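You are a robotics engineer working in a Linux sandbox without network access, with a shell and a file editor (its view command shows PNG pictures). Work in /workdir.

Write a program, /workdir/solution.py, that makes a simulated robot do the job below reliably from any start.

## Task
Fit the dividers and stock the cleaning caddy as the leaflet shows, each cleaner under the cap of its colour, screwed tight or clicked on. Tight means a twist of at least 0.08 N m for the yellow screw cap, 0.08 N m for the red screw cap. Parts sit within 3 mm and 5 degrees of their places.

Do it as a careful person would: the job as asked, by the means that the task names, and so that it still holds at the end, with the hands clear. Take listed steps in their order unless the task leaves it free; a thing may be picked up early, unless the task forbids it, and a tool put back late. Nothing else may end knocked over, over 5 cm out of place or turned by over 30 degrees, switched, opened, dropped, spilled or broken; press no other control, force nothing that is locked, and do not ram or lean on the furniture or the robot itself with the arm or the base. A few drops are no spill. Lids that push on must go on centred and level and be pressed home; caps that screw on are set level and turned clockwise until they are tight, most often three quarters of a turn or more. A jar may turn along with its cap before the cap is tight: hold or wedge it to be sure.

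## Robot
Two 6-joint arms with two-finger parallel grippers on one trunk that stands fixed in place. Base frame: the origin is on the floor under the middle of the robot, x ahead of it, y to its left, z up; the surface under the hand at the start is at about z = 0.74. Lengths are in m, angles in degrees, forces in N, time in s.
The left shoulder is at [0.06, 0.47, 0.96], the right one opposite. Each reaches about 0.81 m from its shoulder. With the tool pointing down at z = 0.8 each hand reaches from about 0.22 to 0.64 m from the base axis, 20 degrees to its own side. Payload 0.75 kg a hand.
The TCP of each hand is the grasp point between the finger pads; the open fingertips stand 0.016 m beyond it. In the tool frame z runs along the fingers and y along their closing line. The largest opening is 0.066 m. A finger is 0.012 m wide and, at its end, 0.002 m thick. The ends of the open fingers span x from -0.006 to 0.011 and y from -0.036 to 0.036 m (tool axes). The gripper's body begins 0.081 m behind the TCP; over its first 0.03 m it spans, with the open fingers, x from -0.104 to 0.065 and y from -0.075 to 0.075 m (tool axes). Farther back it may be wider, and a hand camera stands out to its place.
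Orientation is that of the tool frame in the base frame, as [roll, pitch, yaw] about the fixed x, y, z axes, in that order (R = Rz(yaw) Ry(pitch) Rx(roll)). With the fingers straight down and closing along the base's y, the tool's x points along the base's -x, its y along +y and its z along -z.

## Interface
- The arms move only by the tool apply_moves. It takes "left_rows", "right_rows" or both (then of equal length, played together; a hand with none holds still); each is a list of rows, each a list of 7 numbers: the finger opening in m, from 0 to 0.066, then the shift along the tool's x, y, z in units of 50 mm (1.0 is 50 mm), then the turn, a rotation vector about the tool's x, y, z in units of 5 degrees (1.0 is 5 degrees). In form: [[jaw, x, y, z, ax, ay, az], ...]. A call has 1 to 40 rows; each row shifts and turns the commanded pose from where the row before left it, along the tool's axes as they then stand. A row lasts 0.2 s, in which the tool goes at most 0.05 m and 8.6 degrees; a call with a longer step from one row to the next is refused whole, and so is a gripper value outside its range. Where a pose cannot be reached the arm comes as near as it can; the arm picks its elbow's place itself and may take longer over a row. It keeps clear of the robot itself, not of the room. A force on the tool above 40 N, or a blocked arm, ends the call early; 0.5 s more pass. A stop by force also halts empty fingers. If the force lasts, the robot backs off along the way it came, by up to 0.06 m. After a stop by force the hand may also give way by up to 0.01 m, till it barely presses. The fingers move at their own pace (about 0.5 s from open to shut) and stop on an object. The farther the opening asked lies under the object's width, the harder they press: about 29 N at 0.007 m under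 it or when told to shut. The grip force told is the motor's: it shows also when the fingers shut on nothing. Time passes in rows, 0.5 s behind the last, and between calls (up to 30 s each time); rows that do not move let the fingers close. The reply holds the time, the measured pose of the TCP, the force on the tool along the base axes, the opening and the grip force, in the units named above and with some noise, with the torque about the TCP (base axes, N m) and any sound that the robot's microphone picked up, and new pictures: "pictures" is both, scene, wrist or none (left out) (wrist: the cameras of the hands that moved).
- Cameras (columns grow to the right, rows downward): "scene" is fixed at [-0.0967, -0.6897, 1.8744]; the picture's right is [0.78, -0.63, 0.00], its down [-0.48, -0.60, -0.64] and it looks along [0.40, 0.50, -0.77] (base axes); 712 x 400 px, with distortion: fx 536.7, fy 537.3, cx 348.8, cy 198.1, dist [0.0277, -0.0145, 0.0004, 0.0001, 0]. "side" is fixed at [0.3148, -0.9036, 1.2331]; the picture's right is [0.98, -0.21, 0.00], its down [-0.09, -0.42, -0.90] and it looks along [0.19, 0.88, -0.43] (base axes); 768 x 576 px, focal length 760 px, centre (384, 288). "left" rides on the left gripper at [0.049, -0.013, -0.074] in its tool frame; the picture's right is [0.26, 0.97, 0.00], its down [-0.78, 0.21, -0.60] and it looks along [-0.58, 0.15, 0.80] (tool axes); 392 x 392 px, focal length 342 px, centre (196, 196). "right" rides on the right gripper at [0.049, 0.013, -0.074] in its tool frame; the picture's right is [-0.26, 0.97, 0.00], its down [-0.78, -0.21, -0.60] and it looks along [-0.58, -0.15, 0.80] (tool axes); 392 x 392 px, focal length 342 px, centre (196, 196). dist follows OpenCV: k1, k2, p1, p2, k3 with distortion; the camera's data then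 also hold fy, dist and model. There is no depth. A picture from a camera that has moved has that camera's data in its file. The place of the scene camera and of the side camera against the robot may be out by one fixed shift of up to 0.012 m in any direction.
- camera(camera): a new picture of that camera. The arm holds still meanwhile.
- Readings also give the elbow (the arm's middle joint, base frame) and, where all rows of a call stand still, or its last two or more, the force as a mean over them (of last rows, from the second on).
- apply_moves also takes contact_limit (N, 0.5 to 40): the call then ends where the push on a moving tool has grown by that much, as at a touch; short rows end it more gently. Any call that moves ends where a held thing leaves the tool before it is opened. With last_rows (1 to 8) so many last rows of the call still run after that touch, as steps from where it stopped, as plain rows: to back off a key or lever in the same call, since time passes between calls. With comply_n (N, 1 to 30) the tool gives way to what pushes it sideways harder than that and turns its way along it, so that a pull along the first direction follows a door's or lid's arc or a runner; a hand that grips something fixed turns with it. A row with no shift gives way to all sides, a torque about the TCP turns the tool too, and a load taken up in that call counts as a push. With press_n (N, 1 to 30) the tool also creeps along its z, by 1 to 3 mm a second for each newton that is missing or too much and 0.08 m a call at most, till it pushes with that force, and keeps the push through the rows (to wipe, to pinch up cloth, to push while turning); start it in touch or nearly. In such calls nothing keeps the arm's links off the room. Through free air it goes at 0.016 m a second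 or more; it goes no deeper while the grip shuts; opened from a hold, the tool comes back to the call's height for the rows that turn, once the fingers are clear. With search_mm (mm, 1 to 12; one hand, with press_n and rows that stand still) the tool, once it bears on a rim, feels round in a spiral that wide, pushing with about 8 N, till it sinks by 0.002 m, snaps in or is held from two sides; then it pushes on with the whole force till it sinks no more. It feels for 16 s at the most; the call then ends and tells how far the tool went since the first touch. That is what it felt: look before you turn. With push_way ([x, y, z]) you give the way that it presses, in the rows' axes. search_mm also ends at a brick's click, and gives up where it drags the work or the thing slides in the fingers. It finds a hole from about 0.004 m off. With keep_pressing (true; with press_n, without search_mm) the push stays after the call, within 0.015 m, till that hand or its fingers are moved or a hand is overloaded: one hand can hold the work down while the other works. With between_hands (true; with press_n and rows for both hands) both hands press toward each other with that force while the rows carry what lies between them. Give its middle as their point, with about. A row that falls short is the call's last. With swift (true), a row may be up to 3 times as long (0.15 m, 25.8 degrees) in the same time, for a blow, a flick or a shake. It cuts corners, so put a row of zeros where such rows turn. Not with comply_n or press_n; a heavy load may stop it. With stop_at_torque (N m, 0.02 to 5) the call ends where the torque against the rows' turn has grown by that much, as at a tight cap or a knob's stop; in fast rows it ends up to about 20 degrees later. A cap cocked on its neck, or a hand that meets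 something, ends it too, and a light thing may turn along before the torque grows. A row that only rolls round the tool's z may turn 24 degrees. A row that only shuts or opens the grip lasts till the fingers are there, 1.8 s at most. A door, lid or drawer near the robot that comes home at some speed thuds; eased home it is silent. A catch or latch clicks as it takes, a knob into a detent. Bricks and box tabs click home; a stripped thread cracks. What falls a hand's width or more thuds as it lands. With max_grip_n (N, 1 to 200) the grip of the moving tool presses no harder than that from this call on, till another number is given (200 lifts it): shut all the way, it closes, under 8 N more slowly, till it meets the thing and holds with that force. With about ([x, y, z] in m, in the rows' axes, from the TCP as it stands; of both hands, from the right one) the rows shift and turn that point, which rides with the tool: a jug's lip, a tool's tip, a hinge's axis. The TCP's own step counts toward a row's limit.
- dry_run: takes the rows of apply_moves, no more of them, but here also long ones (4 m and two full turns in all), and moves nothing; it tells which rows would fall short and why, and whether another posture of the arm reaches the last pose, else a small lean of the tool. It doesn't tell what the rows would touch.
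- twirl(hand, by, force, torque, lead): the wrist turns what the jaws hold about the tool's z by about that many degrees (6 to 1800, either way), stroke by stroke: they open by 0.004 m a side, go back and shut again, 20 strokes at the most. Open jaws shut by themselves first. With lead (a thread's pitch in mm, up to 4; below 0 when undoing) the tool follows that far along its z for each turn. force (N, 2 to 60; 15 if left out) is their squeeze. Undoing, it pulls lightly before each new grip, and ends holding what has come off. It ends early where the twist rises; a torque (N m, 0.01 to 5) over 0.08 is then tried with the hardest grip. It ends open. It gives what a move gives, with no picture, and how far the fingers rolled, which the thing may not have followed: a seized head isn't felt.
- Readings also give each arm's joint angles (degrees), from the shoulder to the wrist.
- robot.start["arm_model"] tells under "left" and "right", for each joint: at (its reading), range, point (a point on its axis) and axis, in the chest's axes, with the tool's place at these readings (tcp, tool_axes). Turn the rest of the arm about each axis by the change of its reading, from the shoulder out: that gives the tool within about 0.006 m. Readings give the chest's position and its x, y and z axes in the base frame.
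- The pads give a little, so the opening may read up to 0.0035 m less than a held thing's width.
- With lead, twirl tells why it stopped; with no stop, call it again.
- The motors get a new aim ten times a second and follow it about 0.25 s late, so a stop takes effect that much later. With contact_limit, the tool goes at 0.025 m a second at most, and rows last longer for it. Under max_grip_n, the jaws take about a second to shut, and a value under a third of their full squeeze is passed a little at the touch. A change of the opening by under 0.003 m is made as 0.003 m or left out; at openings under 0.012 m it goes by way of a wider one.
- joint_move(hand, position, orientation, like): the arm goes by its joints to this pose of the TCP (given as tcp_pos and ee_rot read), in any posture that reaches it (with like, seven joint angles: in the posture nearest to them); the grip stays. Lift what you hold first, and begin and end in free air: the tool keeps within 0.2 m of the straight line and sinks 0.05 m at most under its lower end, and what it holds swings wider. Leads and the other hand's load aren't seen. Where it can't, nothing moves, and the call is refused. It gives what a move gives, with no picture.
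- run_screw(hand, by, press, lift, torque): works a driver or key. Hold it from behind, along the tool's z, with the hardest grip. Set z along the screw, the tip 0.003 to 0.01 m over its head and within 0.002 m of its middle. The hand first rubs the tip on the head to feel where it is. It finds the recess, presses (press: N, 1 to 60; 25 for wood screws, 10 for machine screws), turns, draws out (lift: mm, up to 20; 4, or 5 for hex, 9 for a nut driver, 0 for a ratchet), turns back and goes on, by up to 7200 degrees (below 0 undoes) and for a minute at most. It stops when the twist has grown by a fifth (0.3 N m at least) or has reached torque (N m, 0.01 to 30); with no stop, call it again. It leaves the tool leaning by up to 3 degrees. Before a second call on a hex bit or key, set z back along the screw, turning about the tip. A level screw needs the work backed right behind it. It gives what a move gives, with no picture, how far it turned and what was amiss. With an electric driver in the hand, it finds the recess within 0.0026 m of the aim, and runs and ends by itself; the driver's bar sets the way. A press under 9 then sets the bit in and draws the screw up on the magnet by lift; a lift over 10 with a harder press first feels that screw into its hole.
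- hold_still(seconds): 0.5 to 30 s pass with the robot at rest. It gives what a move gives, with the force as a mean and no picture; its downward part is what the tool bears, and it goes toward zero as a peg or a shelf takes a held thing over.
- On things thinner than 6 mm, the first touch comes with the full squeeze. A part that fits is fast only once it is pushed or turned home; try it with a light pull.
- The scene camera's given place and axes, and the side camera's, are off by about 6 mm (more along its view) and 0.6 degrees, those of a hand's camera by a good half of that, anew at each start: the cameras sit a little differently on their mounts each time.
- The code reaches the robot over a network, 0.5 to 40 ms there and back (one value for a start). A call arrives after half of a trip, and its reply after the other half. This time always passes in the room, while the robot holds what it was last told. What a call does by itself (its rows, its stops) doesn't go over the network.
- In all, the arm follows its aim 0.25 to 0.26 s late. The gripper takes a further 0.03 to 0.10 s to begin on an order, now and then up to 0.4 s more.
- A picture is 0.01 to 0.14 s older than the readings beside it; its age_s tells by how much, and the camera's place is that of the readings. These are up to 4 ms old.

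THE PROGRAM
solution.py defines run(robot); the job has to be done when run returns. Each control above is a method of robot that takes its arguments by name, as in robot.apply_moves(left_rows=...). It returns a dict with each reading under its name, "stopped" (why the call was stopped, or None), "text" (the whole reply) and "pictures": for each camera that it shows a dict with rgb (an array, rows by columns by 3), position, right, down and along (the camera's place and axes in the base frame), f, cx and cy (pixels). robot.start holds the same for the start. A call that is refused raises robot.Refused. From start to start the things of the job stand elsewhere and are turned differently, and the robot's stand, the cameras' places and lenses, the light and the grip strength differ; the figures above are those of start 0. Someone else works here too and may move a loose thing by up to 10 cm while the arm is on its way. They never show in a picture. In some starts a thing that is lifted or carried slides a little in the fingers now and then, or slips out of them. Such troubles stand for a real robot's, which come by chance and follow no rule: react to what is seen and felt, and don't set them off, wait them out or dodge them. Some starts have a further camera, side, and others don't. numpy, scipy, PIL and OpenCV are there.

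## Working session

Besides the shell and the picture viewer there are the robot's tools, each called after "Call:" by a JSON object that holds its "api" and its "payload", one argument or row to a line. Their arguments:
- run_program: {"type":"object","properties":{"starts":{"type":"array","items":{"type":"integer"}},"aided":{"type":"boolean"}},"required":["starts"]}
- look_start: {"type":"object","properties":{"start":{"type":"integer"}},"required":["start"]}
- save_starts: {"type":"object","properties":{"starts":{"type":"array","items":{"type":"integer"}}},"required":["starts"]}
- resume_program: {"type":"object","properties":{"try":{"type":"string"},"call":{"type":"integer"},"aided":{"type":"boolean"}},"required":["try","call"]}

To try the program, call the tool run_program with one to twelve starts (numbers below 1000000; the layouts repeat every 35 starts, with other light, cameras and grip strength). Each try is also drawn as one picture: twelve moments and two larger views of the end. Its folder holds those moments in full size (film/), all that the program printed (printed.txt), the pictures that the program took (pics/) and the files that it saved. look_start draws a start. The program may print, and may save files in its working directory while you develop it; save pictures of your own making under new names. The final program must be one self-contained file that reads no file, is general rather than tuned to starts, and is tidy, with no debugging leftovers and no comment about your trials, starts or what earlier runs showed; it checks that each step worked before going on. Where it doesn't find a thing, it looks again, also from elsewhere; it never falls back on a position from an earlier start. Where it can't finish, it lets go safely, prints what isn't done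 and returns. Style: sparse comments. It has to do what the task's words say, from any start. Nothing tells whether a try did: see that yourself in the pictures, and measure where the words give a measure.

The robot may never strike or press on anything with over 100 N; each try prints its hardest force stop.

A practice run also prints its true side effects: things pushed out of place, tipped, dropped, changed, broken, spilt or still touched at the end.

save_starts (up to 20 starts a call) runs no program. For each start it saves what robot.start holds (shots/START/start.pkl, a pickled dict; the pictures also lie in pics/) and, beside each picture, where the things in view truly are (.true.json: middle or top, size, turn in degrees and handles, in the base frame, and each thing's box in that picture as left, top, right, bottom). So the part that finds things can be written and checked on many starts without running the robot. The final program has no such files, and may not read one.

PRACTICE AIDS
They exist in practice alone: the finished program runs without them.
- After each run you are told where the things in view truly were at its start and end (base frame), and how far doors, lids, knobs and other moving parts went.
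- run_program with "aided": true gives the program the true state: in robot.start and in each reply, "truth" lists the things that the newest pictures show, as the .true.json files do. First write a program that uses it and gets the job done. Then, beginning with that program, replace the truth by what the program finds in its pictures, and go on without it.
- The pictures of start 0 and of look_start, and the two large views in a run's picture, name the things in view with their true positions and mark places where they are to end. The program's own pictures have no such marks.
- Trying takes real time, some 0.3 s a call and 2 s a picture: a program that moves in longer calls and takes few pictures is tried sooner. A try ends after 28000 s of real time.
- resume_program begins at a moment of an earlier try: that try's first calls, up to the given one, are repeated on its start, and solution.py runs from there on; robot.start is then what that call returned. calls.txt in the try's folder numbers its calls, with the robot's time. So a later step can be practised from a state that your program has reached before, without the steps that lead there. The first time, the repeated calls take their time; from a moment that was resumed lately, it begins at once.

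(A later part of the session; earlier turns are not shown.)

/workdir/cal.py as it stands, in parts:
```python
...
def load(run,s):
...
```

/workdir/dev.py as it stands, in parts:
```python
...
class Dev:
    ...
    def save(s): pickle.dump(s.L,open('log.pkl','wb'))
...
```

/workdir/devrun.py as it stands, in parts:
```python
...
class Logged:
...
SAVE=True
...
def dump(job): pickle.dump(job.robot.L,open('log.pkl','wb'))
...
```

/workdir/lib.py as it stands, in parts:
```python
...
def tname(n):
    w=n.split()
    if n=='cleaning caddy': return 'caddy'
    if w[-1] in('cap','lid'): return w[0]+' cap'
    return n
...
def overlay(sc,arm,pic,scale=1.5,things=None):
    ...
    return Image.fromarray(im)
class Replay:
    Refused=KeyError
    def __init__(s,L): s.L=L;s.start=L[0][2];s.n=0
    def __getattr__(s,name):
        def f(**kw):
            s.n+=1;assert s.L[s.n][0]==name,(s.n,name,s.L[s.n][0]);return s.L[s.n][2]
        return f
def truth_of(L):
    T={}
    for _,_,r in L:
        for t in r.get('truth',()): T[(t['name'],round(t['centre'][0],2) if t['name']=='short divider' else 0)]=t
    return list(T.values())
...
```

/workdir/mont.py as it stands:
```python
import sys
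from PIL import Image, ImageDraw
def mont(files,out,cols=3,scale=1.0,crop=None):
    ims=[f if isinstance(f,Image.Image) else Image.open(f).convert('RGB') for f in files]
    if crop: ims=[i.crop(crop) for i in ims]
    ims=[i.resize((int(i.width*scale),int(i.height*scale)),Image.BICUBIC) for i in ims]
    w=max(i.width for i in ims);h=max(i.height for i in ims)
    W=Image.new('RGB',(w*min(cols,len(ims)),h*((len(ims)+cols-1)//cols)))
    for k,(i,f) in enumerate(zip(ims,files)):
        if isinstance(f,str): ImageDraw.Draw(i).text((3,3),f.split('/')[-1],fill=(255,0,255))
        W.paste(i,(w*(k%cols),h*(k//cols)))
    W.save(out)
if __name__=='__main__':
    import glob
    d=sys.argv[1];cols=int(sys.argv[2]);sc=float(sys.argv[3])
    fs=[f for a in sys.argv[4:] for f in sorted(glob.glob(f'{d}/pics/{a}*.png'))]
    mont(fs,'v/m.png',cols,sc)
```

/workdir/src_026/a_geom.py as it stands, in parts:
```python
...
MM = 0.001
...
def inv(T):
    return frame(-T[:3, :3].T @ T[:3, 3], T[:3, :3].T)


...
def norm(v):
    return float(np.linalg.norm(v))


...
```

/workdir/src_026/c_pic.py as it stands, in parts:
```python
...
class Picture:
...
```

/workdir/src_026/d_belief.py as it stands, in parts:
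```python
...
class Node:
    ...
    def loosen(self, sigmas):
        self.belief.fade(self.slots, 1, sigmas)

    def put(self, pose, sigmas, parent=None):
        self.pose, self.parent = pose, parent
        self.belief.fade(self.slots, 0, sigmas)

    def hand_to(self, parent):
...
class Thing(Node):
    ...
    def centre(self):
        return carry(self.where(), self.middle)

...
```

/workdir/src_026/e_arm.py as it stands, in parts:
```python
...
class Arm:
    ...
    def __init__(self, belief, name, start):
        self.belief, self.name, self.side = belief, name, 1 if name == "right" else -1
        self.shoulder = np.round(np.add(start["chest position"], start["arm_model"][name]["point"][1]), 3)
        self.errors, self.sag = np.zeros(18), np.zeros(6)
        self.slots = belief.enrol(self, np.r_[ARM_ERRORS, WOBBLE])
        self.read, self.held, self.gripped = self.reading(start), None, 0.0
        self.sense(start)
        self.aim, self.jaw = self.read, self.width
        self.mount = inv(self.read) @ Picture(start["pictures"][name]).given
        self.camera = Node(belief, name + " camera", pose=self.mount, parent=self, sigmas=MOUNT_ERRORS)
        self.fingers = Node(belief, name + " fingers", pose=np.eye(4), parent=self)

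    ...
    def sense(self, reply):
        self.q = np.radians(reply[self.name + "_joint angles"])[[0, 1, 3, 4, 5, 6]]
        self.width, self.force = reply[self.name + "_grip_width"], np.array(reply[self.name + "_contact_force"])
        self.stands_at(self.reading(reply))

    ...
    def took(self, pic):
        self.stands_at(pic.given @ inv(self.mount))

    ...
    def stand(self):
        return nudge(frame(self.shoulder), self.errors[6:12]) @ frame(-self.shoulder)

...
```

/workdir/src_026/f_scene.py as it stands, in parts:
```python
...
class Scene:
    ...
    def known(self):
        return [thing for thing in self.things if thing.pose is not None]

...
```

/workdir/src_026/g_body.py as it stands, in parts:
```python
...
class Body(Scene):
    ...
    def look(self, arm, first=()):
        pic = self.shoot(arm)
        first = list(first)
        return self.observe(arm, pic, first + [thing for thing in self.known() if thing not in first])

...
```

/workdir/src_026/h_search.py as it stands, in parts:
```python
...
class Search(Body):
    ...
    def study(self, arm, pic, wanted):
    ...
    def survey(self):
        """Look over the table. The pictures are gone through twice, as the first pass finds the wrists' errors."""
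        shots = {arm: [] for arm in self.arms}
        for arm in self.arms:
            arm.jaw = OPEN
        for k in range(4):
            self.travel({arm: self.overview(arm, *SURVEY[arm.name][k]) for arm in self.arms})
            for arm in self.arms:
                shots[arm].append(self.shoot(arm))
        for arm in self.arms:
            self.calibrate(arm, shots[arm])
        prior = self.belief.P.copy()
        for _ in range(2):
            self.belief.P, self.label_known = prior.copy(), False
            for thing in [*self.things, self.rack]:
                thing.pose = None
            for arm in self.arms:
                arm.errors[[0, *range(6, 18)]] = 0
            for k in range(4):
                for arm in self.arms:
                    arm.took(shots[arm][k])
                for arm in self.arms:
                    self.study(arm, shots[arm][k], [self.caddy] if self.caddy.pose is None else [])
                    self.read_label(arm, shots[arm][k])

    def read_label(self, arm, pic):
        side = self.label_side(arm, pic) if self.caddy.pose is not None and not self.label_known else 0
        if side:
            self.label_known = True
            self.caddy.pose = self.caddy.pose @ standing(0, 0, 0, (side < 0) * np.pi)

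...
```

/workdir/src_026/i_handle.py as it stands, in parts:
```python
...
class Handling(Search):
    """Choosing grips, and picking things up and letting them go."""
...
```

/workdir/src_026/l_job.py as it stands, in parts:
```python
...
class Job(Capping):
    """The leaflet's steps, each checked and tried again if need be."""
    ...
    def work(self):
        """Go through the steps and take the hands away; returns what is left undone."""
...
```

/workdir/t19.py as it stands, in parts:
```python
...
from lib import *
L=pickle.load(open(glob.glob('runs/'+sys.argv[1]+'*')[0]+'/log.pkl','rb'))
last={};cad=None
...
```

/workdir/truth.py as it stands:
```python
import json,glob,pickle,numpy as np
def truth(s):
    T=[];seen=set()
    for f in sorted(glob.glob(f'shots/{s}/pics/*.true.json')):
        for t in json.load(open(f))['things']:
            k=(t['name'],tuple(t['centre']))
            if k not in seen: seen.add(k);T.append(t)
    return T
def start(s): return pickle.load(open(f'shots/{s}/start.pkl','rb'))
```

```bash
cd /workdir && cat > rec.py <<'E'
# python3 rec.py RUN SRCDIR : replay an aided run with the code that made it, and record the belief operations -> runs/RUN/ops.pkl
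import glob,sys,pickle,io,contextlib
for _f in sorted(glob.glob(sys.argv[2]+'/*.py')): exec(compile(open(_f).read(),_f,'exec'))
exec(open('devrun.py').read());SAVE=False
_l=open('lib.py').read();exec(_l[_l.index('class Replay'):_l.index('def truth_of')])
d=glob.glob('runs/'+sys.argv[1]+'*')[0];L=pickle.load(open(d+'/log.pkl','rb'))
R=Replay(L);job=Job(Logged(R));ops=[];depth=[0]
nm=lambda x:None if x is None else x.name
def wrap_(cls,name,rec):
    f=getattr(cls,name)
    def g(s,*a,**k):
        top=depth[0]==0;depth[0]+=1
        flags=({a_.name:nm(a_.held) for a_ in job.arms},[t.name for t in job.things if t.fast],{t.name:t.seat for t in job.things})
        try: return f(s,*a,**k)
        finally:
            depth[0]-=1
            if top: ops.append((name,R.n,flags,rec(s,*a,**k)))
    setattr(cls,name,g)
wrap_(Body,'call',lambda s,*a,**k:())
wrap_(Search,'survey',lambda s:())
wrap_(Body,'look',lambda s,arm,first=():(arm.name,[t.name for t in first]))
wrap_(Search,'study',lambda s,arm,pic,wanted:(arm.name,[t.name for t in wanted]))
wrap_(Search,'read_label',lambda s,arm,pic:(arm.name,))
wrap_(Node,'loosen',lambda s,sig:(s.name,sig))
wrap_(Node,'hand_to',lambda s,p:(s.name,nm(p)))
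wrap_(Node,'put',lambda s,pose,sig,parent=None:(s.name,pose,sig,nm(parent)))
wrap_(Handling,'stand',lambda s,t,z,sig:(t.name,z,sig))
_sq=Handling.squared
def squared(s,thing,tool,point):
    if sys._getframe(1).f_code.co_name=='pick': ops.append(('squared',R.n,None,(thing.name,point)))
    return _sq(s,thing,tool,point)
Handling.squared=squared
try:
    with contextlib.redirect_stdout(io.StringIO()): job.work()
except (AssertionError,IndexError) as e: print('diverged',e)
print(R.n,'of',len(L),'calls',len(ops),'ops');pickle.dump(ops,open(d+'/ops.pkl','wb'))
E
cat > shadow.py <<'E'
# python3 shadow.py RUN [upto] [pics a-b] : feed a recorded run's pictures to the present src, and score the estimates against the truth
from lib import *
import io,contextlib,os
from PIL import ImageDraw
d=glob.glob('runs/'+sys.argv[1]+'*')[0];L=pickle.load(open(d+'/log.pkl','rb'));ops=pickle.load(open(d+'/ops.pkl','rb'))
upto=int(sys.argv[2]) if len(sys.argv)>2 else 1e9
if os.environ.get('PATCH'): exec(open(os.environ['PATCH']).read())
job=Job(Replay(L));N={x.name:x for x in job.things+list(job.arms)+[job.rack]};N[None]=None
out=open(f'v/shadow_{sys.argv[1]}{os.environ.get("TAG","")}.txt','w');T={};E=[];t0=time.time();os.makedirs('v/ov',exist_ok=True)
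def true_of(th,things):
    c=[t for t in things if th.name.startswith(tname(t['name']))]
    return np.array(min(c,key=lambda t:norm(np.array(t['centre'])-th.centre()))['centre']) if c else None
for name,n,flags,a in ops:
    if n>upto: break
    if flags:
        for arm in job.arms: arm.held=N[flags[0][arm.name]]
        for t in job.things: t.fast=t.name in flags[1];t.seat=flags[2][t.name]
    with contextlib.redirect_stdout(out):
        if name=='survey': job.survey()
        elif name=='call':
            for arm in job.arms: arm.sense(L[n][2])
        elif name in('look','study','read_label'):
            arm=N[a[0]];pic=Picture(L[n][2]['pictures'][arm.name])
            if name=='read_label': job.read_label(arm,pic);continue
            def shoot(arm): arm.took(pic);return pic
            job.shoot=shoot;first=[N[x] for x in a[1]]
            sh=job.look(arm,first) if name=='look' else job.study(arm,shoot(arm),first)
            if os.environ.get('OV') and n in map(int,os.environ['OV'].split()):
                im=overlay(job,arm,pic,1.25);ImageDraw.Draw(im).text((3,3),str(n),fill=(255,0,0));im.save(f'v/ov/{n}.png')
            now=L[n][2].get('truth',());c=true_of(job.caddy,now)
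            line=[]
            for th in job.known():
                host=job.host(th)
                if th is job.caddy or (th.parent is None) or (th.fast and th in job.dividers): continue
                a_,b_=true_of(th,now),true_of(host,now)
                if a_ is None or b_ is None or norm((a_-b_)[:2])>0.13: continue
                e=(th.centre()-host.centre()-a_+b_)/MM;focus=th in first
                E.append((n,th.name,th.parent in job.arms,focus,e,arm.name))
                if norm(e[:2])>2.2 or abs(e[2])>3: line.append(f'{th.name}{"*"*focus} {e.round(1).tolist()}')
            print(n,arm.name[0],' '.join(f"{t.name[:2]}{t.name.split()[-1][:3]}:{v:.2f}" for t,v in sh.items()),'ERR '+'; '.join(line) if line else '')
        elif name=='loosen': N[a[0]].loosen(ADAPT(name,N[a[0]],a[1]) if 'ADAPT' in globals() else a[1])
        elif name=='hand_to': N[a[0]].hand_to(N[a[1]])
        elif name=='put':
            N[a[0]].put(a[1],ADAPT(name,N[a[0]],a[2]) if 'ADAPT' in globals() else a[2],N[a[3]])
        elif name=='stand': job.stand(N[a[0]],a[1],a[2])
        elif name=='squared': th=N[a[0]];th.pose=inv(job.squared(th,inv(th.pose),a[1]))
for label,sel in (('held div',lambda e:e[2] and 'div' in e[1]),('held cleaner',lambda e:e[2] and 'div' not in e[1] and 'cap' not in e[1]),('held cap',lambda e:e[2] and 'cap' in e[1]),('resting cleaner',lambda e:not e[2] and 'div' not in e[1] and 'cap' not in e[1]),('resting cap',lambda e:not e[2] and 'cap' in e[1])):
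    x=np.array([norm(e[4][:2]) for e in E if sel(e) and (e[5]=='right' or not e[2])] or [0])
    print('%-16s n %4d  median %.1f  p90 %.1f  max %.1f  >2.5: %d'%(label,len(x),np.median(x),np.percentile(x,90),x.max(),(x>2.5).sum()))
out.close();print('refits',open(out.name).read().count('refit'),'%.0fs'%(time.time()-t0))
E
export OMP_NUM_THREADS=1 OPENBLAS_NUM_THREADS=1; time python3 rec.py 026 src_026
```

```text
844 of 848 calls 1069 ops
real	1m11.994s
user	1m11.364s
sys	0m0.378s
```

```bash
cd /workdir && ls && wc -l src/*.py
```

```text
__pycache__
build.py
cal.py
calposes.pkl
cams.py
dev.py
devrun.py
dims.json
ed.py
g.sh
kin.py
lib.py
models0.py
mont.py
ov.py
pics
rec.py
runs
shadow.py
shots
solution.py
src
src_020
src_026
start0
t1.py
t10.py
t11.py
t12.py
t13.py
t14.py
t15.py
t16.py
t17.py
t18.py
t19.py
t2.py
t3.py
t4.py
t5.py
t6.py
t7.py
t8.py
t9.py
top.py
truth.py
v
views.py
x1.py
x2.py
x3.py
  124 src/a_geom.py
   72 src/b_things.py
  212 src/c_pic.py
   98 src/d_belief.py
  146 src/e_arm.py
  258 src/f_scene.py
  234 src/g_body.py
  115 src/h_search.py
  161 src/i_handle.py
  111 src/j_place.py
  119 src/k_caps.py
  266 src/l_job.py
 1916 total
```

```bash
cd /workdir && cat src/a_geom.py src/b_things.py src/c_pic.py
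```

```text
from collections import namedtuple
from functools import lru_cache
from itertools import product

import cv2
import numpy as np
from scipy.linalg import block_diag
from scipy.spatial import ConvexHull
from scipy.spatial.transform import Rotation

MM = 0.001
DEG = np.pi / 180
UP = np.array([0.0, 0.0, 1.0])
TABLE = 0.74


def rot(v):
    return cv2.Rodrigues(np.asarray(v, float))[0]


def rotvec(R):
    return Rotation.from_matrix(R).as_rotvec()


def frame(p=(0, 0, 0), R=None):
    T = np.eye(4)
    T[:3, 3] = p
    if R is not None:
        T[:3, :3] = R
    return T


def standing(x, y, z, yaw=0.0):
    return frame((x, y, z), rot(UP * yaw))


def inv(T):
    return frame(-T[:3, :3].T @ T[:3, 3], T[:3, :3].T)


def carry(T, X):
    return np.asarray(X) @ T[:3, :3].T + T[:3, 3]


def nudge(T, d):
    """Shift a pose by d[:3] and turn it about its own origin by d[3:], both in the outer frame."""
    return frame(T[:3, 3] + d[:3], rot(d[3:]) @ T[:3, :3])


def gap(A, B):
    return np.r_[B[:3, 3] - A[:3, 3], rotvec(B[:3, :3] @ A[:3, :3].T)]


def heading(T):
    return np.arctan2(T[1, 0] - T[0, 1], T[0, 0] + T[1, 1])


def tilt(T):
    return np.arccos(np.clip(abs(T[2, 2]), 0, 1))


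def wrap(a, period=2 * np.pi):
    return (a + period / 2) % period - period / 2


def norm(v):
    return float(np.linalg.norm(v))


def ramp(x, lo, hi):
    return np.clip((x - lo) / (hi - lo), 0, 1)


def spread(side, height, lean, yaw):
    """Standard deviations of a pose, from mm and degrees."""
    return np.array([side * MM, side * MM, height * MM, lean * DEG, lean * DEG, yaw * DEG])


def skew(v):
    return np.array([[0, -v[2], v[1]], [v[2], 0, -v[0]], [-v[1], v[0], 0]])


class Solid:
    """A convex piece of a thing: its corners in mm, its paint, and whether its outline is measured."""

    def __init__(self, corners, paint, traced=True):
        self.verts = np.asarray(corners, float) * MM
        self.paint, self.traced = paint, traced
        planes = ConvexHull(self.verts).equations
        self.planes = planes[np.unique(planes.round(6), axis=0, return_index=True)[1]]
        self.centre = (self.verts.min(0) + self.verts.max(0)) / 2
        self.radius = np.linalg.norm(self.verts - self.centre, axis=1).max()

    def distance(self, points):
        return (points @ self.planes[:, :3].T + self.planes[:, 3]).max(1).min()

    def hit(self, origin, rays):
        t = np.full(len(rays), np.inf)
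        to = self.centre - origin
        near = np.flatnonzero(to @ to - (rays @ to) ** 2 < self.radius ** 2)
        if len(near):
            slope = rays[near] @ self.planes[:, :3].T
            slope[slope == 0] = 1e-12
            cross = -(self.planes[:, :3] @ origin + self.planes[:, 3]) / slope
            enter = np.where(slope < 0, cross, -np.inf).max(1)
            leave = np.where(slope > 0, cross, np.inf).min(1)
            ok = (enter < leave) & (enter > 0)
            t[near[ok]] = enter[ok]
        return t


def block(xs, ys, zs):
    return [(x, y, z) for x in xs for y in ys for z in zs]


def lathe(*rings):
    a = np.arange(40) * np.pi / 20
    return np.vstack([np.c_[r * np.cos(a), r * np.sin(a), np.full(40, z)] for r, z in rings])


def rounded(half, radius, z):
    a = np.concatenate([(k + np.linspace(0, 1, 4)) * np.pi / 2 for k in range(4)])
    side = np.repeat([(1, 1), (-1, 1), (-1, -1), (1, -1)], 4, axis=0)
    return np.c_[side * (np.asarray(half) - radius) + radius * np.c_[np.cos(a), np.sin(a)], np.full(16, z)]
def caddy_shape():
    solids = [Solid(block((-102, 102), (-67, 67), (0, 4)), "white", traced=False),
              Solid(block((-44, 44), (-69.2, -68.9), (15.5, 48.4)), "teal")]
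    for s in (1, -1):
        solids += [Solid(block((-104.2, 104.2), (s * 66.3, s * 68.9), (0, 62.3)), "white"),
                   Solid(block((s * 101.6, s * 104.2), (-68.9, 68.9), (0, 62.3)), "white"),
                   Solid(block((s * 104.2, s * 116.4), (-39.4, 39.4), (58.5, 62)), "white")]
    return solids


def long_shape():
    teeth = ((-100.8, -36.8), (-32.2, 32.2), (36.8, 100.8))
    return [Solid(block((-100.8, 100.8), (-1.5, 1.5), (0, 27.5)), "teal")] + [
        Solid(block(xs, (-1.5, 1.5), (26, 55.9)), "teal") for xs in teeth]


def short_shape():
    return [Solid(block((-65.4, 65.4), (-1.5, 1.5), (28.3, 55.9)), "teal")] + [
        Solid(block((s * 2.3, s * 65.4), (-1.5, 1.5), (0, 30)), "teal") for s in (1, -1)]


def rack_shape(clips):
    return [Solid(solid.verts / MM + (0, y, 0), "teal") for divider, y in clips.items() for solid in divider.solids]


def bottle_shape(colour):
    body = [rounded(24.6, 2.2, 0), rounded(26.6, 4.2, 2), rounded(26.6, 4.2, 83.8), rounded(23, 1, 87.4)]
    return [Solid(np.vstack(body), colour), Solid(lathe((25, 87.4), (11.7, 101)), colour),
            Solid(lathe((11.7, 101), (11.7, 110.6)), colour), Solid(lathe((10.7, 110.6), (10.7, 110.8)), "metal")]


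def can_shape(colour):
    return [Solid(lathe((24.7, 0), (24.7, 101.4), (23.7, 102.4)), colour),
            Solid(lathe((21.2, 102.4), (10.9, 115.4)), "metal"), Solid(lathe((5.2, 115.4), (5.2, 125)), "metal")]


def shaker_shape(colour):
    return [Solid(lathe((26.7, 0), (26.7, 84.1), (25.7, 85.1)), colour),
            Solid(lathe((23.3, 85.1), (23.3, 94), (22.3, 95)), "metal")]


def cap_shape(colour, radius, height):
    return [Solid(lathe((radius, 0), (radius, height - 0.6), (radius - 0.6, height)), colour)]


@lru_cache(maxsize=None)
def finger_shapes(jaw, traced):
    y = jaw / MM / 2
    tips = [Solid(block((-1.35, 8.28), (s * y, s * (y + 2.63)), (14.9,))
                  + block((-22.7, 20.5), (s * (y + 5.8), s * (y + 28.1)), (-45,)), "dark", traced) for s in (1, -1)]
    return tips + [Solid(block((-25, 25), (s * (y + 5), s * (y + 36)), (-45, -66)), "dark", False) for s in (1, -1)]


GRIPPER = [Solid(block(*spans), "dark", False) for spans in (
    ((-25, 25), (-75, 75), (-115, -78)), ((25, 68), (-25, 25), (-102, -80)),
    ((-115, -25), (-22, 22), (-160, -100)), ((-30, 30), (-35, 35), (-230, -115)))]
ROBOT_STAND = Solid(block((-300, 190), (-700, 700), (600, 823)), "dark", False)
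KEEP_OUT = Solid(block((-300, 190), (-700, 700), (600, 845)), "dark", False)

# the leaflet's plan, seen from the label: colour, kind, column and row, in the order of its steps
STOCK = (("yellow", "bottle", -1, 1), ("blue", "can", 0, 1), ("orange", "can", 1, 1),
         ("green", "shaker", -1, -1), ("purple", "shaker", 0, -1), ("red", "bottle", 1, -1))
CELL = (69 * MM, 34 * MM)
CADDY_FLOOR = 4 * MM
CADDY_RIM = 62 * MM
TRAY = 4 * MM
CLIPS = (-40, 0, 40)
CLEANER_SHAPES = {"bottle": bottle_shape, "can": can_shape, "shaker": shaker_shape}
CAP_SIZES = {"bottle": (17.5, 19.0), "can": (24.9, 31.8), "shaker": (27.4, 14.9)}
# how high a cap's foot stands on its cleaner when it is laid on, and when it is fast
CAP_RESTS = {"bottle": 104 * MM, "can": 101 * MM, "shaker": 87.3 * MM}
CAP_SEATS = {"bottle": 98.3 * MM, "can": 100 * MM, "shaker": 86.3 * MM}
# the range of hue in degrees, and the saturation from which a paint counts
HUES = {"red": (-11, 15, 0.33), "orange": (14, 40, 0.38), "yellow": (36, 68, 0.36), "green": (72, 145, 0.3),
        "teal": (167, 197, 0.34), "blue": (196, 236, 0.28), "purple": (243, 301, 0.26)}
OPPONENT = np.array([[0.23, 0.23, 0.23], [0.707, -0.707, 0.0], [0.408, 0.408, -0.816]], np.float32)


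class Picture:
    def __init__(self, data):
        self.rgb = data["rgb"]
        self.size = np.array(self.rgb.shape[1::-1])
        self.focal = np.array([data["f"], data.get("fy", data["f"])])
        self.middle = np.array([data["cx"], data["cy"]]) - 0.5
        self.dist = np.asarray(data.get("dist", np.zeros(5)), float)
        axes = np.linalg.svd(np.c_[data["right"], data["down"], data["along"]])
        self.given = frame(data["position"], axes[0] @ axes[2])
        img = cv2.GaussianBlur(self.rgb.astype(np.float32), (0, 0), 0.7)
        self.colour = img @ OPPONENT.T
        hue, sat, val = cv2.split(cv2.cvtColor(img / 255, cv2.COLOR_RGB2HSV))
        self.paint = {}
        for name, (low, high, least) in HUES.items():
            off, width = wrap(hue - (low + high) / 2, 360), (high - low) / 2
            if name == "orange":  # where red is clipped, orange drifts toward yellow
                off = np.where(off > 0, off * ramp(img[..., 0], 262, 238), off)
            self.paint[name] = (ramp(np.abs(off), width + 3.5, width - 3.5) * ramp(sat, least - 0.1, least + 0.1)
                                * ramp(sat * val, 0.03, 0.09))
        glare = 0.48 * ramp(np.abs(hue - 184), 16, 9) * ramp(sat, 0.12, 0.24) * ramp(val, 0.2, 0.3)
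        self.paint["teal"] = np.maximum(self.paint["teal"], glare)
        warmth = img[..., 0] / (img[..., 1] + 1)
        self.paint["white"] = ramp(warmth, 0.8, 1.0) * ramp(sat, 0.3, 0.2) * ramp(val, 0.12, 0.3)
        self.paint["metal"] = self.paint["white"] * 0.6
        self.paint["dark"] = ramp(val, 0.55, 0.15) * ramp(sat * val, 0.16, 0.08)

    def project(self, Q):
        xy = Q[:, :2] / Q[:, 2:]
        if self.dist.any():
            k1, k2, p1, p2, k3 = self.dist
            x, y = xy.T
            r = np.minimum(x * x + y * y, 1.5)
            s = 1 + r * (k1 + r * (k2 + r * k3))
            xy = np.c_[x * s + 2 * p1 * x * y + p2 * (r + 2 * x * x), y * s + p1 * (r + 2 * y * y) + 2 * p2 * x * y]
        return xy * self.focal + self.middle

    def flow(self, Q, centre):
        """How the points' pixels move with a shift of their thing and a turn about its centre."""
        shift = np.zeros((len(Q), 2, 3))
        shift[:, 0, 0], shift[:, 1, 1], shift[:, :, 2] = 1, 1, -Q[:, :2] / Q[:, 2:]
        shift *= self.focal[:, None] / Q[:, 2, None, None]
        return np.concatenate([shift, np.cross((Q - centre)[:, None], shift)], axis=2)

    def rays(self, uv):
        xy = (np.asarray(uv, float).reshape(-1, 2) - self.middle) / self.focal
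        if self.dist.any():
            xy = cv2.undistortPoints(xy[:, None], np.eye(3), self.dist)[:, 0]
        d = np.c_[xy, np.ones(len(xy))]
        return d / np.linalg.norm(d, axis=1, keepdims=True)

    def inside(self, uv, margin=3):
        return ((uv > margin) & (uv < self.size - 1 - margin)).all(-1)


def sample(img, uv):
    shape = uv.shape[:-1]
    flat = uv.reshape(-1, uv.shape[-2], 2).astype(np.float32)
    out = cv2.remap(img, flat, None, cv2.INTER_LINEAR, borderMode=cv2.BORDER_REPLICATE)
    return out.reshape(shape + img.shape[2:])


def cast(pieces, rays):
    """The nearest piece along each camera ray (-1 for none); pieces are (name, solid, pose in the camera)."""
    depth, which = np.full(len(rays), np.inf), np.full(len(rays), -1)
    last = None
    for k, (name, solid, T) in enumerate(pieces):
        if T is not last:
            origin, local, last = inv(T)[:3, 3], rays @ T[:3, :3], T
        t = solid.hit(origin, local)
        closer = t < depth
        depth[closer], which[closer] = t[closer], k
    return which, depth


class Outline:
    """Points on the visible borders of one thing, as a camera should see them."""

    def __init__(self, pic, thing, T, others):
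        pieces = [(thing.name, solid, T) for solid in thing.solids] + others
        rims = [self.rim(pic, solid, T, k) for k, solid in enumerate(thing.solids) if solid.traced]
        rim = np.vstack(rims)
        self.X, self.normal, self.owner = rim[:, :3], rim[:, 3:5], rim[:, 5].astype(int)
        self.follow(pic, T)
        self.keep(pic.inside(self.uv))
        if not len(self.uv):
            return
        paints = np.array([p[1].paint for p in pieces] + ["none"])
        own = np.arange(len(pieces) + 1) < len(thing.solids)
        probes = pic.rays(self.uv + np.array([-0.7, 0.7, 3.0, -3.0])[:, None, None] * self.normal)
        distance = np.linalg.norm(self.Q, axis=1)
        which, depth = cast(pieces, np.vstack([probes, self.Q / distance[:, None]]))
        within, beside, beyond, deeper = which.reshape(5, -1)[:4]
        self.inner, self.outer = paints[self.owner], paints[beside]
        self.keep(own[within] & (paints[within] == self.inner) & (self.outer != self.inner) & (self.outer != "dark")
                  & (distance < depth[-len(distance):] + 1.5 * MM) & (paints[beyond] == self.outer)
                  & ((paints[deeper] != "dark") | (self.inner == "dark")))

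    @staticmethod
    def rim(pic, solid, T, owner):
        Q = carry(T, solid.verts)
        if Q[:, 2].min() < 0.008:
            return np.zeros((0, 6))
        uv = pic.project(Q)
        a = cv2.convexHull(uv.astype(np.float32), returnPoints=False)[:, 0]
        b = np.roll(a, -1)
        side = uv[b] - uv[a]
        length = np.linalg.norm(side, axis=1) + 1e-9
        ends = np.cumsum(length)
        s = np.arange(2, min(ends[-1], 6000), 4)
        e = np.searchsorted(ends, s)
        f = 1 - (ends[e] - s) / length[e]
        f = (f / Q[b[e], 2] / (f / Q[b[e], 2] + (1 - f) / Q[a[e], 2]))[:, None]
        normal = side[e, ::-1] * [1, -1] / length[e, None]
        normal *= np.sign(((uv[a[e]] - uv.mean(0)) * normal).sum(1))[:, None]
        return np.c_[solid.verts[a[e]] * (1 - f) + solid.verts[b[e]] * f, normal, np.full(len(s), owner)]

    def keep(self, mask):
        for key, value in list(vars(self).items()):
            setattr(self, key, value[mask])

    def follow(self, pic, T):
        self.Q = carry(T, self.X)
        self.uv = pic.project(self.Q)
        self.flow = pic.flow(self.Q, T[:3, 3])

    def contrast(self, pic, inside, outside, rows=slice(None)):
        """How well the paints at these pairs of places suit the borders; one row for each point."""
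        total = np.zeros(inside.shape[:2], np.float32)
        for names, sign in ((self.inner[rows], 1), (self.outer[rows], -1)):
            for name in set(names) - {"none"}:
                at = names == name
                weight = 0.3 if name in ("white", "metal") and sign < 0 else 1
                total[at] += sign * weight * (sample(pic.paint[name], inside[at]) - sample(pic.paint[name], outside[at]))
        return np.clip(total, 0, 1) * pic.inside(inside, 0) * pic.inside(outside, 0)

    def align(self, pic, S):
        """A rough change of pose, drawn from the covariance S, that lays the outline on the paint."""
        rows = slice(None, None, 1 + len(self.uv) // 90)
        flow, uv, normal = self.flow[rows], self.uv[rows, None], self.normal[rows, None]
        rng, root = np.random.default_rng(0), np.linalg.cholesky(S)
        mean, scatter = np.zeros(6), 1.4 * np.eye(6)
        for _ in range(5):
            draws = mean + np.vstack([np.zeros(6), rng.normal(size=(500, 6))]) @ scatter.T
            moved = (flow @ root @ draws.T).transpose(0, 2, 1)
            reach = np.clip(0.5 * moved.std(1).mean(), 2, 8)
            at = uv + moved
            score = sum(self.contrast(pic, at - d * normal, at + d * normal, rows).mean(0) for d in (reach, reach / 2))
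            best = draws[np.argsort(0.006 * (draws ** 2).sum(1) - score)[:25]]
            mean = best.mean(0)
            scatter = np.linalg.cholesky(np.cov(best.T) + 0.12 * scatter @ scatter.T)
        return root @ best[:5].mean(0)

    def search(self, pic, reach):
        """The two likeliest borders on each normal: their offsets in pixels and their weights."""
        line = self.uv[:, None] + np.arange(-reach - 3, reach + 4)[:, None] * self.normal[:, None]
        along = self.normal[:, None, ::-1] * [1, -1]
        colour = sum(sample(pic.colour, line + k * along) for k in (-1.2, 0, 1.2)) / 3
        slope = np.linalg.norm(colour[:, 3:-1] - colour[:, 1:-3], axis=2) / 2
        n = line.shape[1]
        step = sum(self.contrast(pic, line[:, 3 - k:n - 3 - k], line[:, 3 + k:n - 3 + k]) for k in (2, 3)) / 2
        left, mid, right = slope[:, :-2], slope[:, 1:-1], slope[:, 2:]
        score = ((mid >= left) & (mid > right)) * ramp(step, 0.05, 0.6) * mid / (mid + 4) * ramp(mid, 1.0, 2.5)
        offset = np.arange(-reach, reach + 1) + 0.5 * (left - right) / np.minimum(left - 2 * mid + right, -1e-6)
        best = np.argsort(-score, axis=1)[:, :2]
        return np.take_along_axis(offset, best, 1), np.take_along_axis(score, best, 1)


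Fit = namedtuple("Fit", "step information share points")


def trace(pic, thing, start, S, others, within=None):
    """Fit a thing's outline from the pose start, known to the covariance S; within limits its shift in pixels."""
    outline = Outline(pic, thing, start, others)
    if len(outline.uv) < 14:
        return None
    T, search = start, S
    if within:
        flow = outline.flow.mean(0)
        search = S - S @ flow.T @ np.linalg.solve(flow @ S @ flow.T + within ** 2 * np.eye(2), flow @ S)
    if np.einsum("nij,jk,nik->n", outline.flow, search, outline.flow).mean() > 2.5 ** 2:
        T = nudge(start, outline.align(pic, search))
        outline = Outline(pic, thing, T, others)
    # the seventh unknown is how far blur swells the outline
    prior = block_diag(np.linalg.inv(S), 1 / 0.35 ** 2)
    for reach, width in ((7, 3.0), (5, 1.6), (3, 0.9), (3, 0.7)):
        if width == 0.9 and norm(gap(start, T) * [1, 1, 1, 0.1, 0.1, 0.1]) > 2 * MM:
            outline = Outline(pic, thing, T, others)
        n = len(outline.uv)
        if n < 14:
            return None
        offsets, scores = outline.search(pic, reach)
        J = np.c_[np.einsum("ni,nij->nj", outline.normal, outline.flow), np.ones(n)]
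        so_far, step = np.r_[gap(start, T), 0], np.zeros(7)
        variance = (0.5 * width) ** 2 * max(1, n / 30)
        for _ in range(4):
            miss = offsets - (J @ step)[:, None]
            weights = scores / (1 + (miss / width) ** 2) ** 2
            pick = np.arange(n), weights.argmax(1)
            H = J.T @ (J * weights[pick][:, None]) / variance
            step = np.linalg.solve(H + prior, J.T @ (weights * offsets)[pick] / variance - prior @ so_far)
        T = nudge(T, step[:6])
        outline.follow(pic, T)
    good = ((np.abs(miss) < 1.1) & (scores > 0.08)).any(1)
    plain = (outline.inner != "metal") & (np.abs(outline.X[:, 2] - thing.label[0]) >= thing.label[1])
    information = H[:6, :6] - np.outer(H[:6, 6], H[6, :6]) / (H[6, 6] + prior[6, 6])
    return Fit(gap(start, T), information, good.sum() / max((good | plain).sum(), 0.4 * n), n)
```

```bash
cd /workdir && cat src/d_belief.py src/e_arm.py
```

```text
def lever(R, p):
    """Maps a shift, and a turn about p, both in the axes R, to a twist about the base origin."""
    return np.block([[R, skew(p) @ R], [np.zeros((3, 3)), R]])


class Belief:
    """A Kalman filter over the errors of both arms, of their cameras and of every thing's pose."""

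    def __init__(self):
        self.P, self.members = np.zeros((0, 0)), []

    def enrol(self, member, sigmas):
        first = len(self.P)
        self.P = block_diag(self.P, np.diag(sigmas ** 2))
        self.members.append(member)
        return np.arange(first, len(self.P))

    def fade(self, slots, keep, sigmas):
        self.P[slots] *= keep
        self.P[:, slots] *= keep
        self.P[slots, slots] += sigmas ** 2

    def between(self, camera, node):
        """The node's pose in the camera, how the errors bear on it, and its covariance."""
        C, T = camera.where(), node.where()
        G = np.linalg.solve(lever(C[:3, :3], T[:3, 3]), node.jacobian() - camera.jacobian())
        return inv(C) @ T, G, G @ self.P @ G.T + np.diag(spread(0.1, 0.1, 0.05, 0.05) ** 2)

    def fuse(self, G, S, fit):
        PG, H = self.P @ G.T, fit.information
        change = PG @ np.linalg.solve(S, fit.step)
        self.P -= PG @ np.linalg.solve(np.eye(6) + H @ S, H) @ PG.T
        self.P = (self.P + self.P.T) / 2
        for member in self.members:
            member.correct(change[member.slots])


class Node:
    """An estimated pose, held in the frame of the hand or thing that carries it."""

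    label = (0, 0)

    def __init__(self, belief, name, solids=(), pose=None, parent=None, sigmas=np.zeros(6)):
        self.belief, self.name, self.solids, self.pose, self.parent = belief, name, solids, pose, parent
        self.slots = belief.enrol(self, sigmas)

    def where(self):
        return self.pose if self.parent is None else self.parent.where() @ self.pose

    def jacobian(self):
        J = np.zeros((6, len(self.belief.P))) if self.parent is None else self.parent.jacobian()
        axes = np.eye(3) if self.parent is None else self.parent.where()[:3, :3]
        J[:, self.slots] += lever(axes, self.where()[:3, 3])
        return J

    def correct(self, change):
        if self.pose is not None:
            self.pose = nudge(self.pose, change)

    def loosen(self, sigmas):
        self.belief.fade(self.slots, 1, sigmas)

    def put(self, pose, sigmas, parent=None):
        self.pose, self.parent = pose, parent
        self.belief.fade(self.slots, 0, sigmas)

    def hand_to(self, parent):
        T, J, P = self.where(), self.jacobian(), self.belief.P
        if parent is None:
            M = np.linalg.solve(lever(np.eye(3), T[:3, 3]), J)
        else:
            M = np.linalg.solve(lever(parent.where()[:3, :3], T[:3, 3]), J - parent.jacobian())
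            T = inv(parent.where()) @ T
        P[self.slots] = M @ P
        P[:, self.slots] = P @ M.T
        self.pose, self.parent = T, parent


class Thing(Node):
    def __init__(self, belief, name, kind, paint, solids):
        super().__init__(belief, name, solids)
        self.kind, self.paint, self.seat, self.origin = kind, paint, None, None
        self.fast = self.doubted = False
        corners = np.vstack([solid.verts for solid in solids])
        self.half, self.height = corners.max(0)[:2], corners[:, 2].max()
        if kind in ("can", "shaker"):
            self.label = 0.4 * self.height, 0.27 * self.height
        self.middle = UP * self.height / 2
        self.radius = np.linalg.norm(corners - self.middle, axis=1).max()

    def rides_on(self, carrier):
        return self.parent is carrier or isinstance(self.parent, Thing) and self.parent.rides_on(carrier)

    def centre(self):
        return carry(self.where(), self.middle)

    def top(self):
        return carry(self.where(), UP * self.height)
UPPER, FORE, HAND, CROOK = 0.3, 0.3, 0.1997, 0.06
LOWEST = np.array([-170, -60, 27, -150, 14, -168]) * DEG
HIGHEST = np.array([170, 66, 150, 150, 120, 168]) * DEG
FRICTION = np.array([0.15, 0.9, 0.6, 0.2, 0.3, 0.15]) * DEG
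LEVERS = np.array([0.55, 0.55, 0.4, 0.25, 0.25, 0.25])
STIFFNESS = np.array([43, 265, 227, 10.4, 37, 10.4])
ARM_ERRORS = np.r_[np.array([1.5, 1.5, 1.5, 3, 3, 3]) * DEG, spread(4, 4, 0.5, 0.5)]
WOBBLE = spread(0.8, 0.8, 0.2, 0.2)
MOUNT_ERRORS = spread(3, 3, 0.4, 0.4)


def about(axis, angle):
    return rot(np.eye(3)[axis] * angle)


def pointing(yaw, lean=0.0, roll=0.0):
    """Tool axes, fingers down: lean swings them toward yaw, about their closing line; roll swings them leftward."""
    return about(2, yaw) @ about(0, roll) @ about(1, -lean) @ np.diag([-1.0, 1, -1])


class Arm:
    """One arm: its kinematics, the errors of its readings, and the aim that its motors hold."""

    def __init__(self, belief, name, start):
        self.belief, self.name, self.side = belief, name, 1 if name == "right" else -1
        self.shoulder = np.round(np.add(start["chest position"], start["arm_model"][name]["point"][1]), 3)
        self.errors, self.sag = np.zeros(18), np.zeros(6)
        self.slots = belief.enrol(self, np.r_[ARM_ERRORS, WOBBLE])
        self.read, self.held, self.gripped = self.reading(start), None, 0.0
        self.sense(start)
        self.aim, self.jaw = self.read, self.width
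        self.mount = inv(self.read) @ Picture(start["pictures"][name]).given
        self.camera = Node(belief, name + " camera", pose=self.mount, parent=self, sigmas=MOUNT_ERRORS)
        self.fingers = Node(belief, name + " fingers", pose=np.eye(4), parent=self)

    def reading(self, reply):
        turn = Rotation.from_euler("xyz", reply[self.name + "_ee_rot"], degrees=True)
        return frame(reply[self.name + "_tcp_pos"], turn.as_matrix())

    def sense(self, reply):
        self.q = np.radians(reply[self.name + "_joint angles"])[[0, 1, 3, 4, 5, 6]]
        self.width, self.force = reply[self.name + "_grip_width"], np.array(reply[self.name + "_contact_force"])
        self.stands_at(self.reading(reply))

    def stands_at(self, read):
        keep = self.likeness(read)
        self.errors[12:] *= keep
        self.belief.fade(self.slots[12:], keep, WOBBLE * np.sqrt(1 - keep ** 2) * (2 if self.held else 1))
        self.belief.fade(self.slots[:6], 1, np.full(6, 0.03 * DEG) * np.sqrt(1 - keep ** 2))
        q = self.solve(read)
        self.read, self.q = read, self.q if q is None else q

    def took(self, pic):
        self.stands_at(pic.given @ inv(self.mount))

    def likeness(self, T):
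        d = gap(self.read, T)
        return np.exp(-(norm(d[:3]) + 0.2 * norm(d[3:])) / 0.25)

    def chain(self, q):
        """The tool's pose, and a point and the axis of each joint."""
        s = self.side
        waist = about(2, s * q[0])
        upper = waist @ about(1, q[1])
        fore = upper @ about(1, q[2] - np.pi / 2)
        rolled = fore @ about(0, s * q[3])
        hand = rolled @ about(1, q[4]) @ about(0, s * q[5])
        elbow = self.shoulder + upper @ (CROOK, 0, UPPER)
        wrist = elbow + FORE * fore[:, 0]
        points = np.array([self.shoulder, self.shoulder, elbow, wrist, wrist, wrist])
        axes = np.array([s * UP, waist[:, 1], waist[:, 1], s * fore[:, 0], rolled[:, 1], s * hand[:, 0]])
        return frame(wrist + HAND * hand[:, 0], hand @ about(1, np.pi / 2)), points, axes

    def solve(self, T):
        w = T[:3, 3] - HAND * T[:3, 2] - self.shoulder
        d, upper, crook = norm(w), np.hypot(CROOK, UPPER), np.arctan2(CROOK, UPPER)
        if not 0.1 < d < upper + FORE:
            return None
        waist = np.arctan2(w[1], w[0])
        shoulder = np.arccos(w[2] / d) - np.arccos((upper ** 2 + d * d - FORE ** 2) / (2 * upper * d)) - crook
        elbow = np.pi - np.arccos((upper ** 2 + FORE ** 2 - d * d) / (2 * upper * FORE)) + crook
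        M = (about(2, waist) @ about(1, shoulder + elbow - np.pi / 2)).T @ T[:3, :3] @ about(1, -np.pi / 2)
        return np.array([self.side * waist, shoulder, elbow, self.side * np.arctan2(M[1, 0], -M[2, 0]),
                         np.arccos(np.clip(M[0, 0], -1, 1)), self.side * np.arctan2(M[0, 1], M[0, 2])])

    def stand(self):
        return nudge(frame(self.shoulder), self.errors[6:12]) @ frame(-self.shoulder)

    def reached(self, q):
        return nudge(self.stand() @ self.chain(q + self.errors[:6])[0], self.errors[12:])

    def where(self):
        return self.reached(self.q)

    def joints(self, T, margin=0.0):
        """The joint readings at which the tool truly is at T, or None if that is out of range."""
        q = self.solve(inv(self.stand()) @ nudge(T, -self.errors[12:] * self.likeness(T)))
        if q is None:
            return None
        q = q - self.errors[:6]
        return q if (q > LOWEST + margin).all() and (q < HIGHEST - margin / 2).all() else None

    def jacobian(self):
        T, points, axes = self.chain(self.q + self.errors[:6])
        J = np.zeros((6, len(self.belief.P)))
        J[:, self.slots] = np.hstack([np.vstack([np.cross(points, axes).T, axes.T]),
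                                      lever(np.eye(3), self.shoulder), lever(np.eye(3), T[:3, 3])])
        return J

    def correct(self, change):
        self.errors += change

    def rest(self, q):
        """The middle of the band, about their aim, in which friction lets the joints come to rest."""
        T, points, _ = self.chain(q)
        out = np.hypot(*(points[3] - self.shoulder)[:2])
        return np.array([0, 1.15 * out, -0.27, 0, 0.17, 0]) * DEG + self.sag

    def rows(self, path):
        """Rows that lead the joints along a path; the aim runs ahead of them by their friction."""
        rows, last, self.way = [], self.q, np.zeros(6)
        for q in path:
            self.way = np.clip(self.way + (q - last) / (0.1 * DEG), -1, 1)
            aim = self.chain(np.maximum(q - self.rest(q) + self.way * FRICTION, LOWEST - 3 * DEG))[0]
            step = inv(self.aim) @ aim
            shift, turn = step[:3, 3], rotvec(step[:3, :3])
            parts = int(max(norm(shift) / 0.048, norm(turn) / (8.3 * DEG))) + 1
            for k in range(parts):
                rows.append([self.jaw, *(rot(-turn * k / parts) @ shift / parts / 0.05), *(turn / parts / (5 * DEG))])
            self.aim, last = aim, q
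        return rows

    def give(self, q, point, force):
        """How far each joint's aim has to lead for a point of the tool to push with this force."""
        T, points, axes = self.chain(q)
        return np.cross(axes, carry(T, point) - points) @ force / STIFFNESS

    def learn(self, before):
        """Follow the band's middle from where the joints came to rest after a free move."""
        aimed = self.solve(self.aim)
        if aimed is not None:
            off = wrap(self.q - aimed) - self.rest(self.q)
            moved = (self.q - before) * np.sign(self.way) > 0.15 * DEG
            beyond = off - np.clip(off, -FRICTION - 0.1 * DEG, FRICTION + 0.1 * DEG)
            change = np.where(moved, 0.3 * (off + np.sign(self.way) * FRICTION - beyond), 0) + beyond
            self.sag = np.clip(self.sag + change, -FRICTION - 0.4 * DEG, FRICTION + 0.4 * DEG)
```

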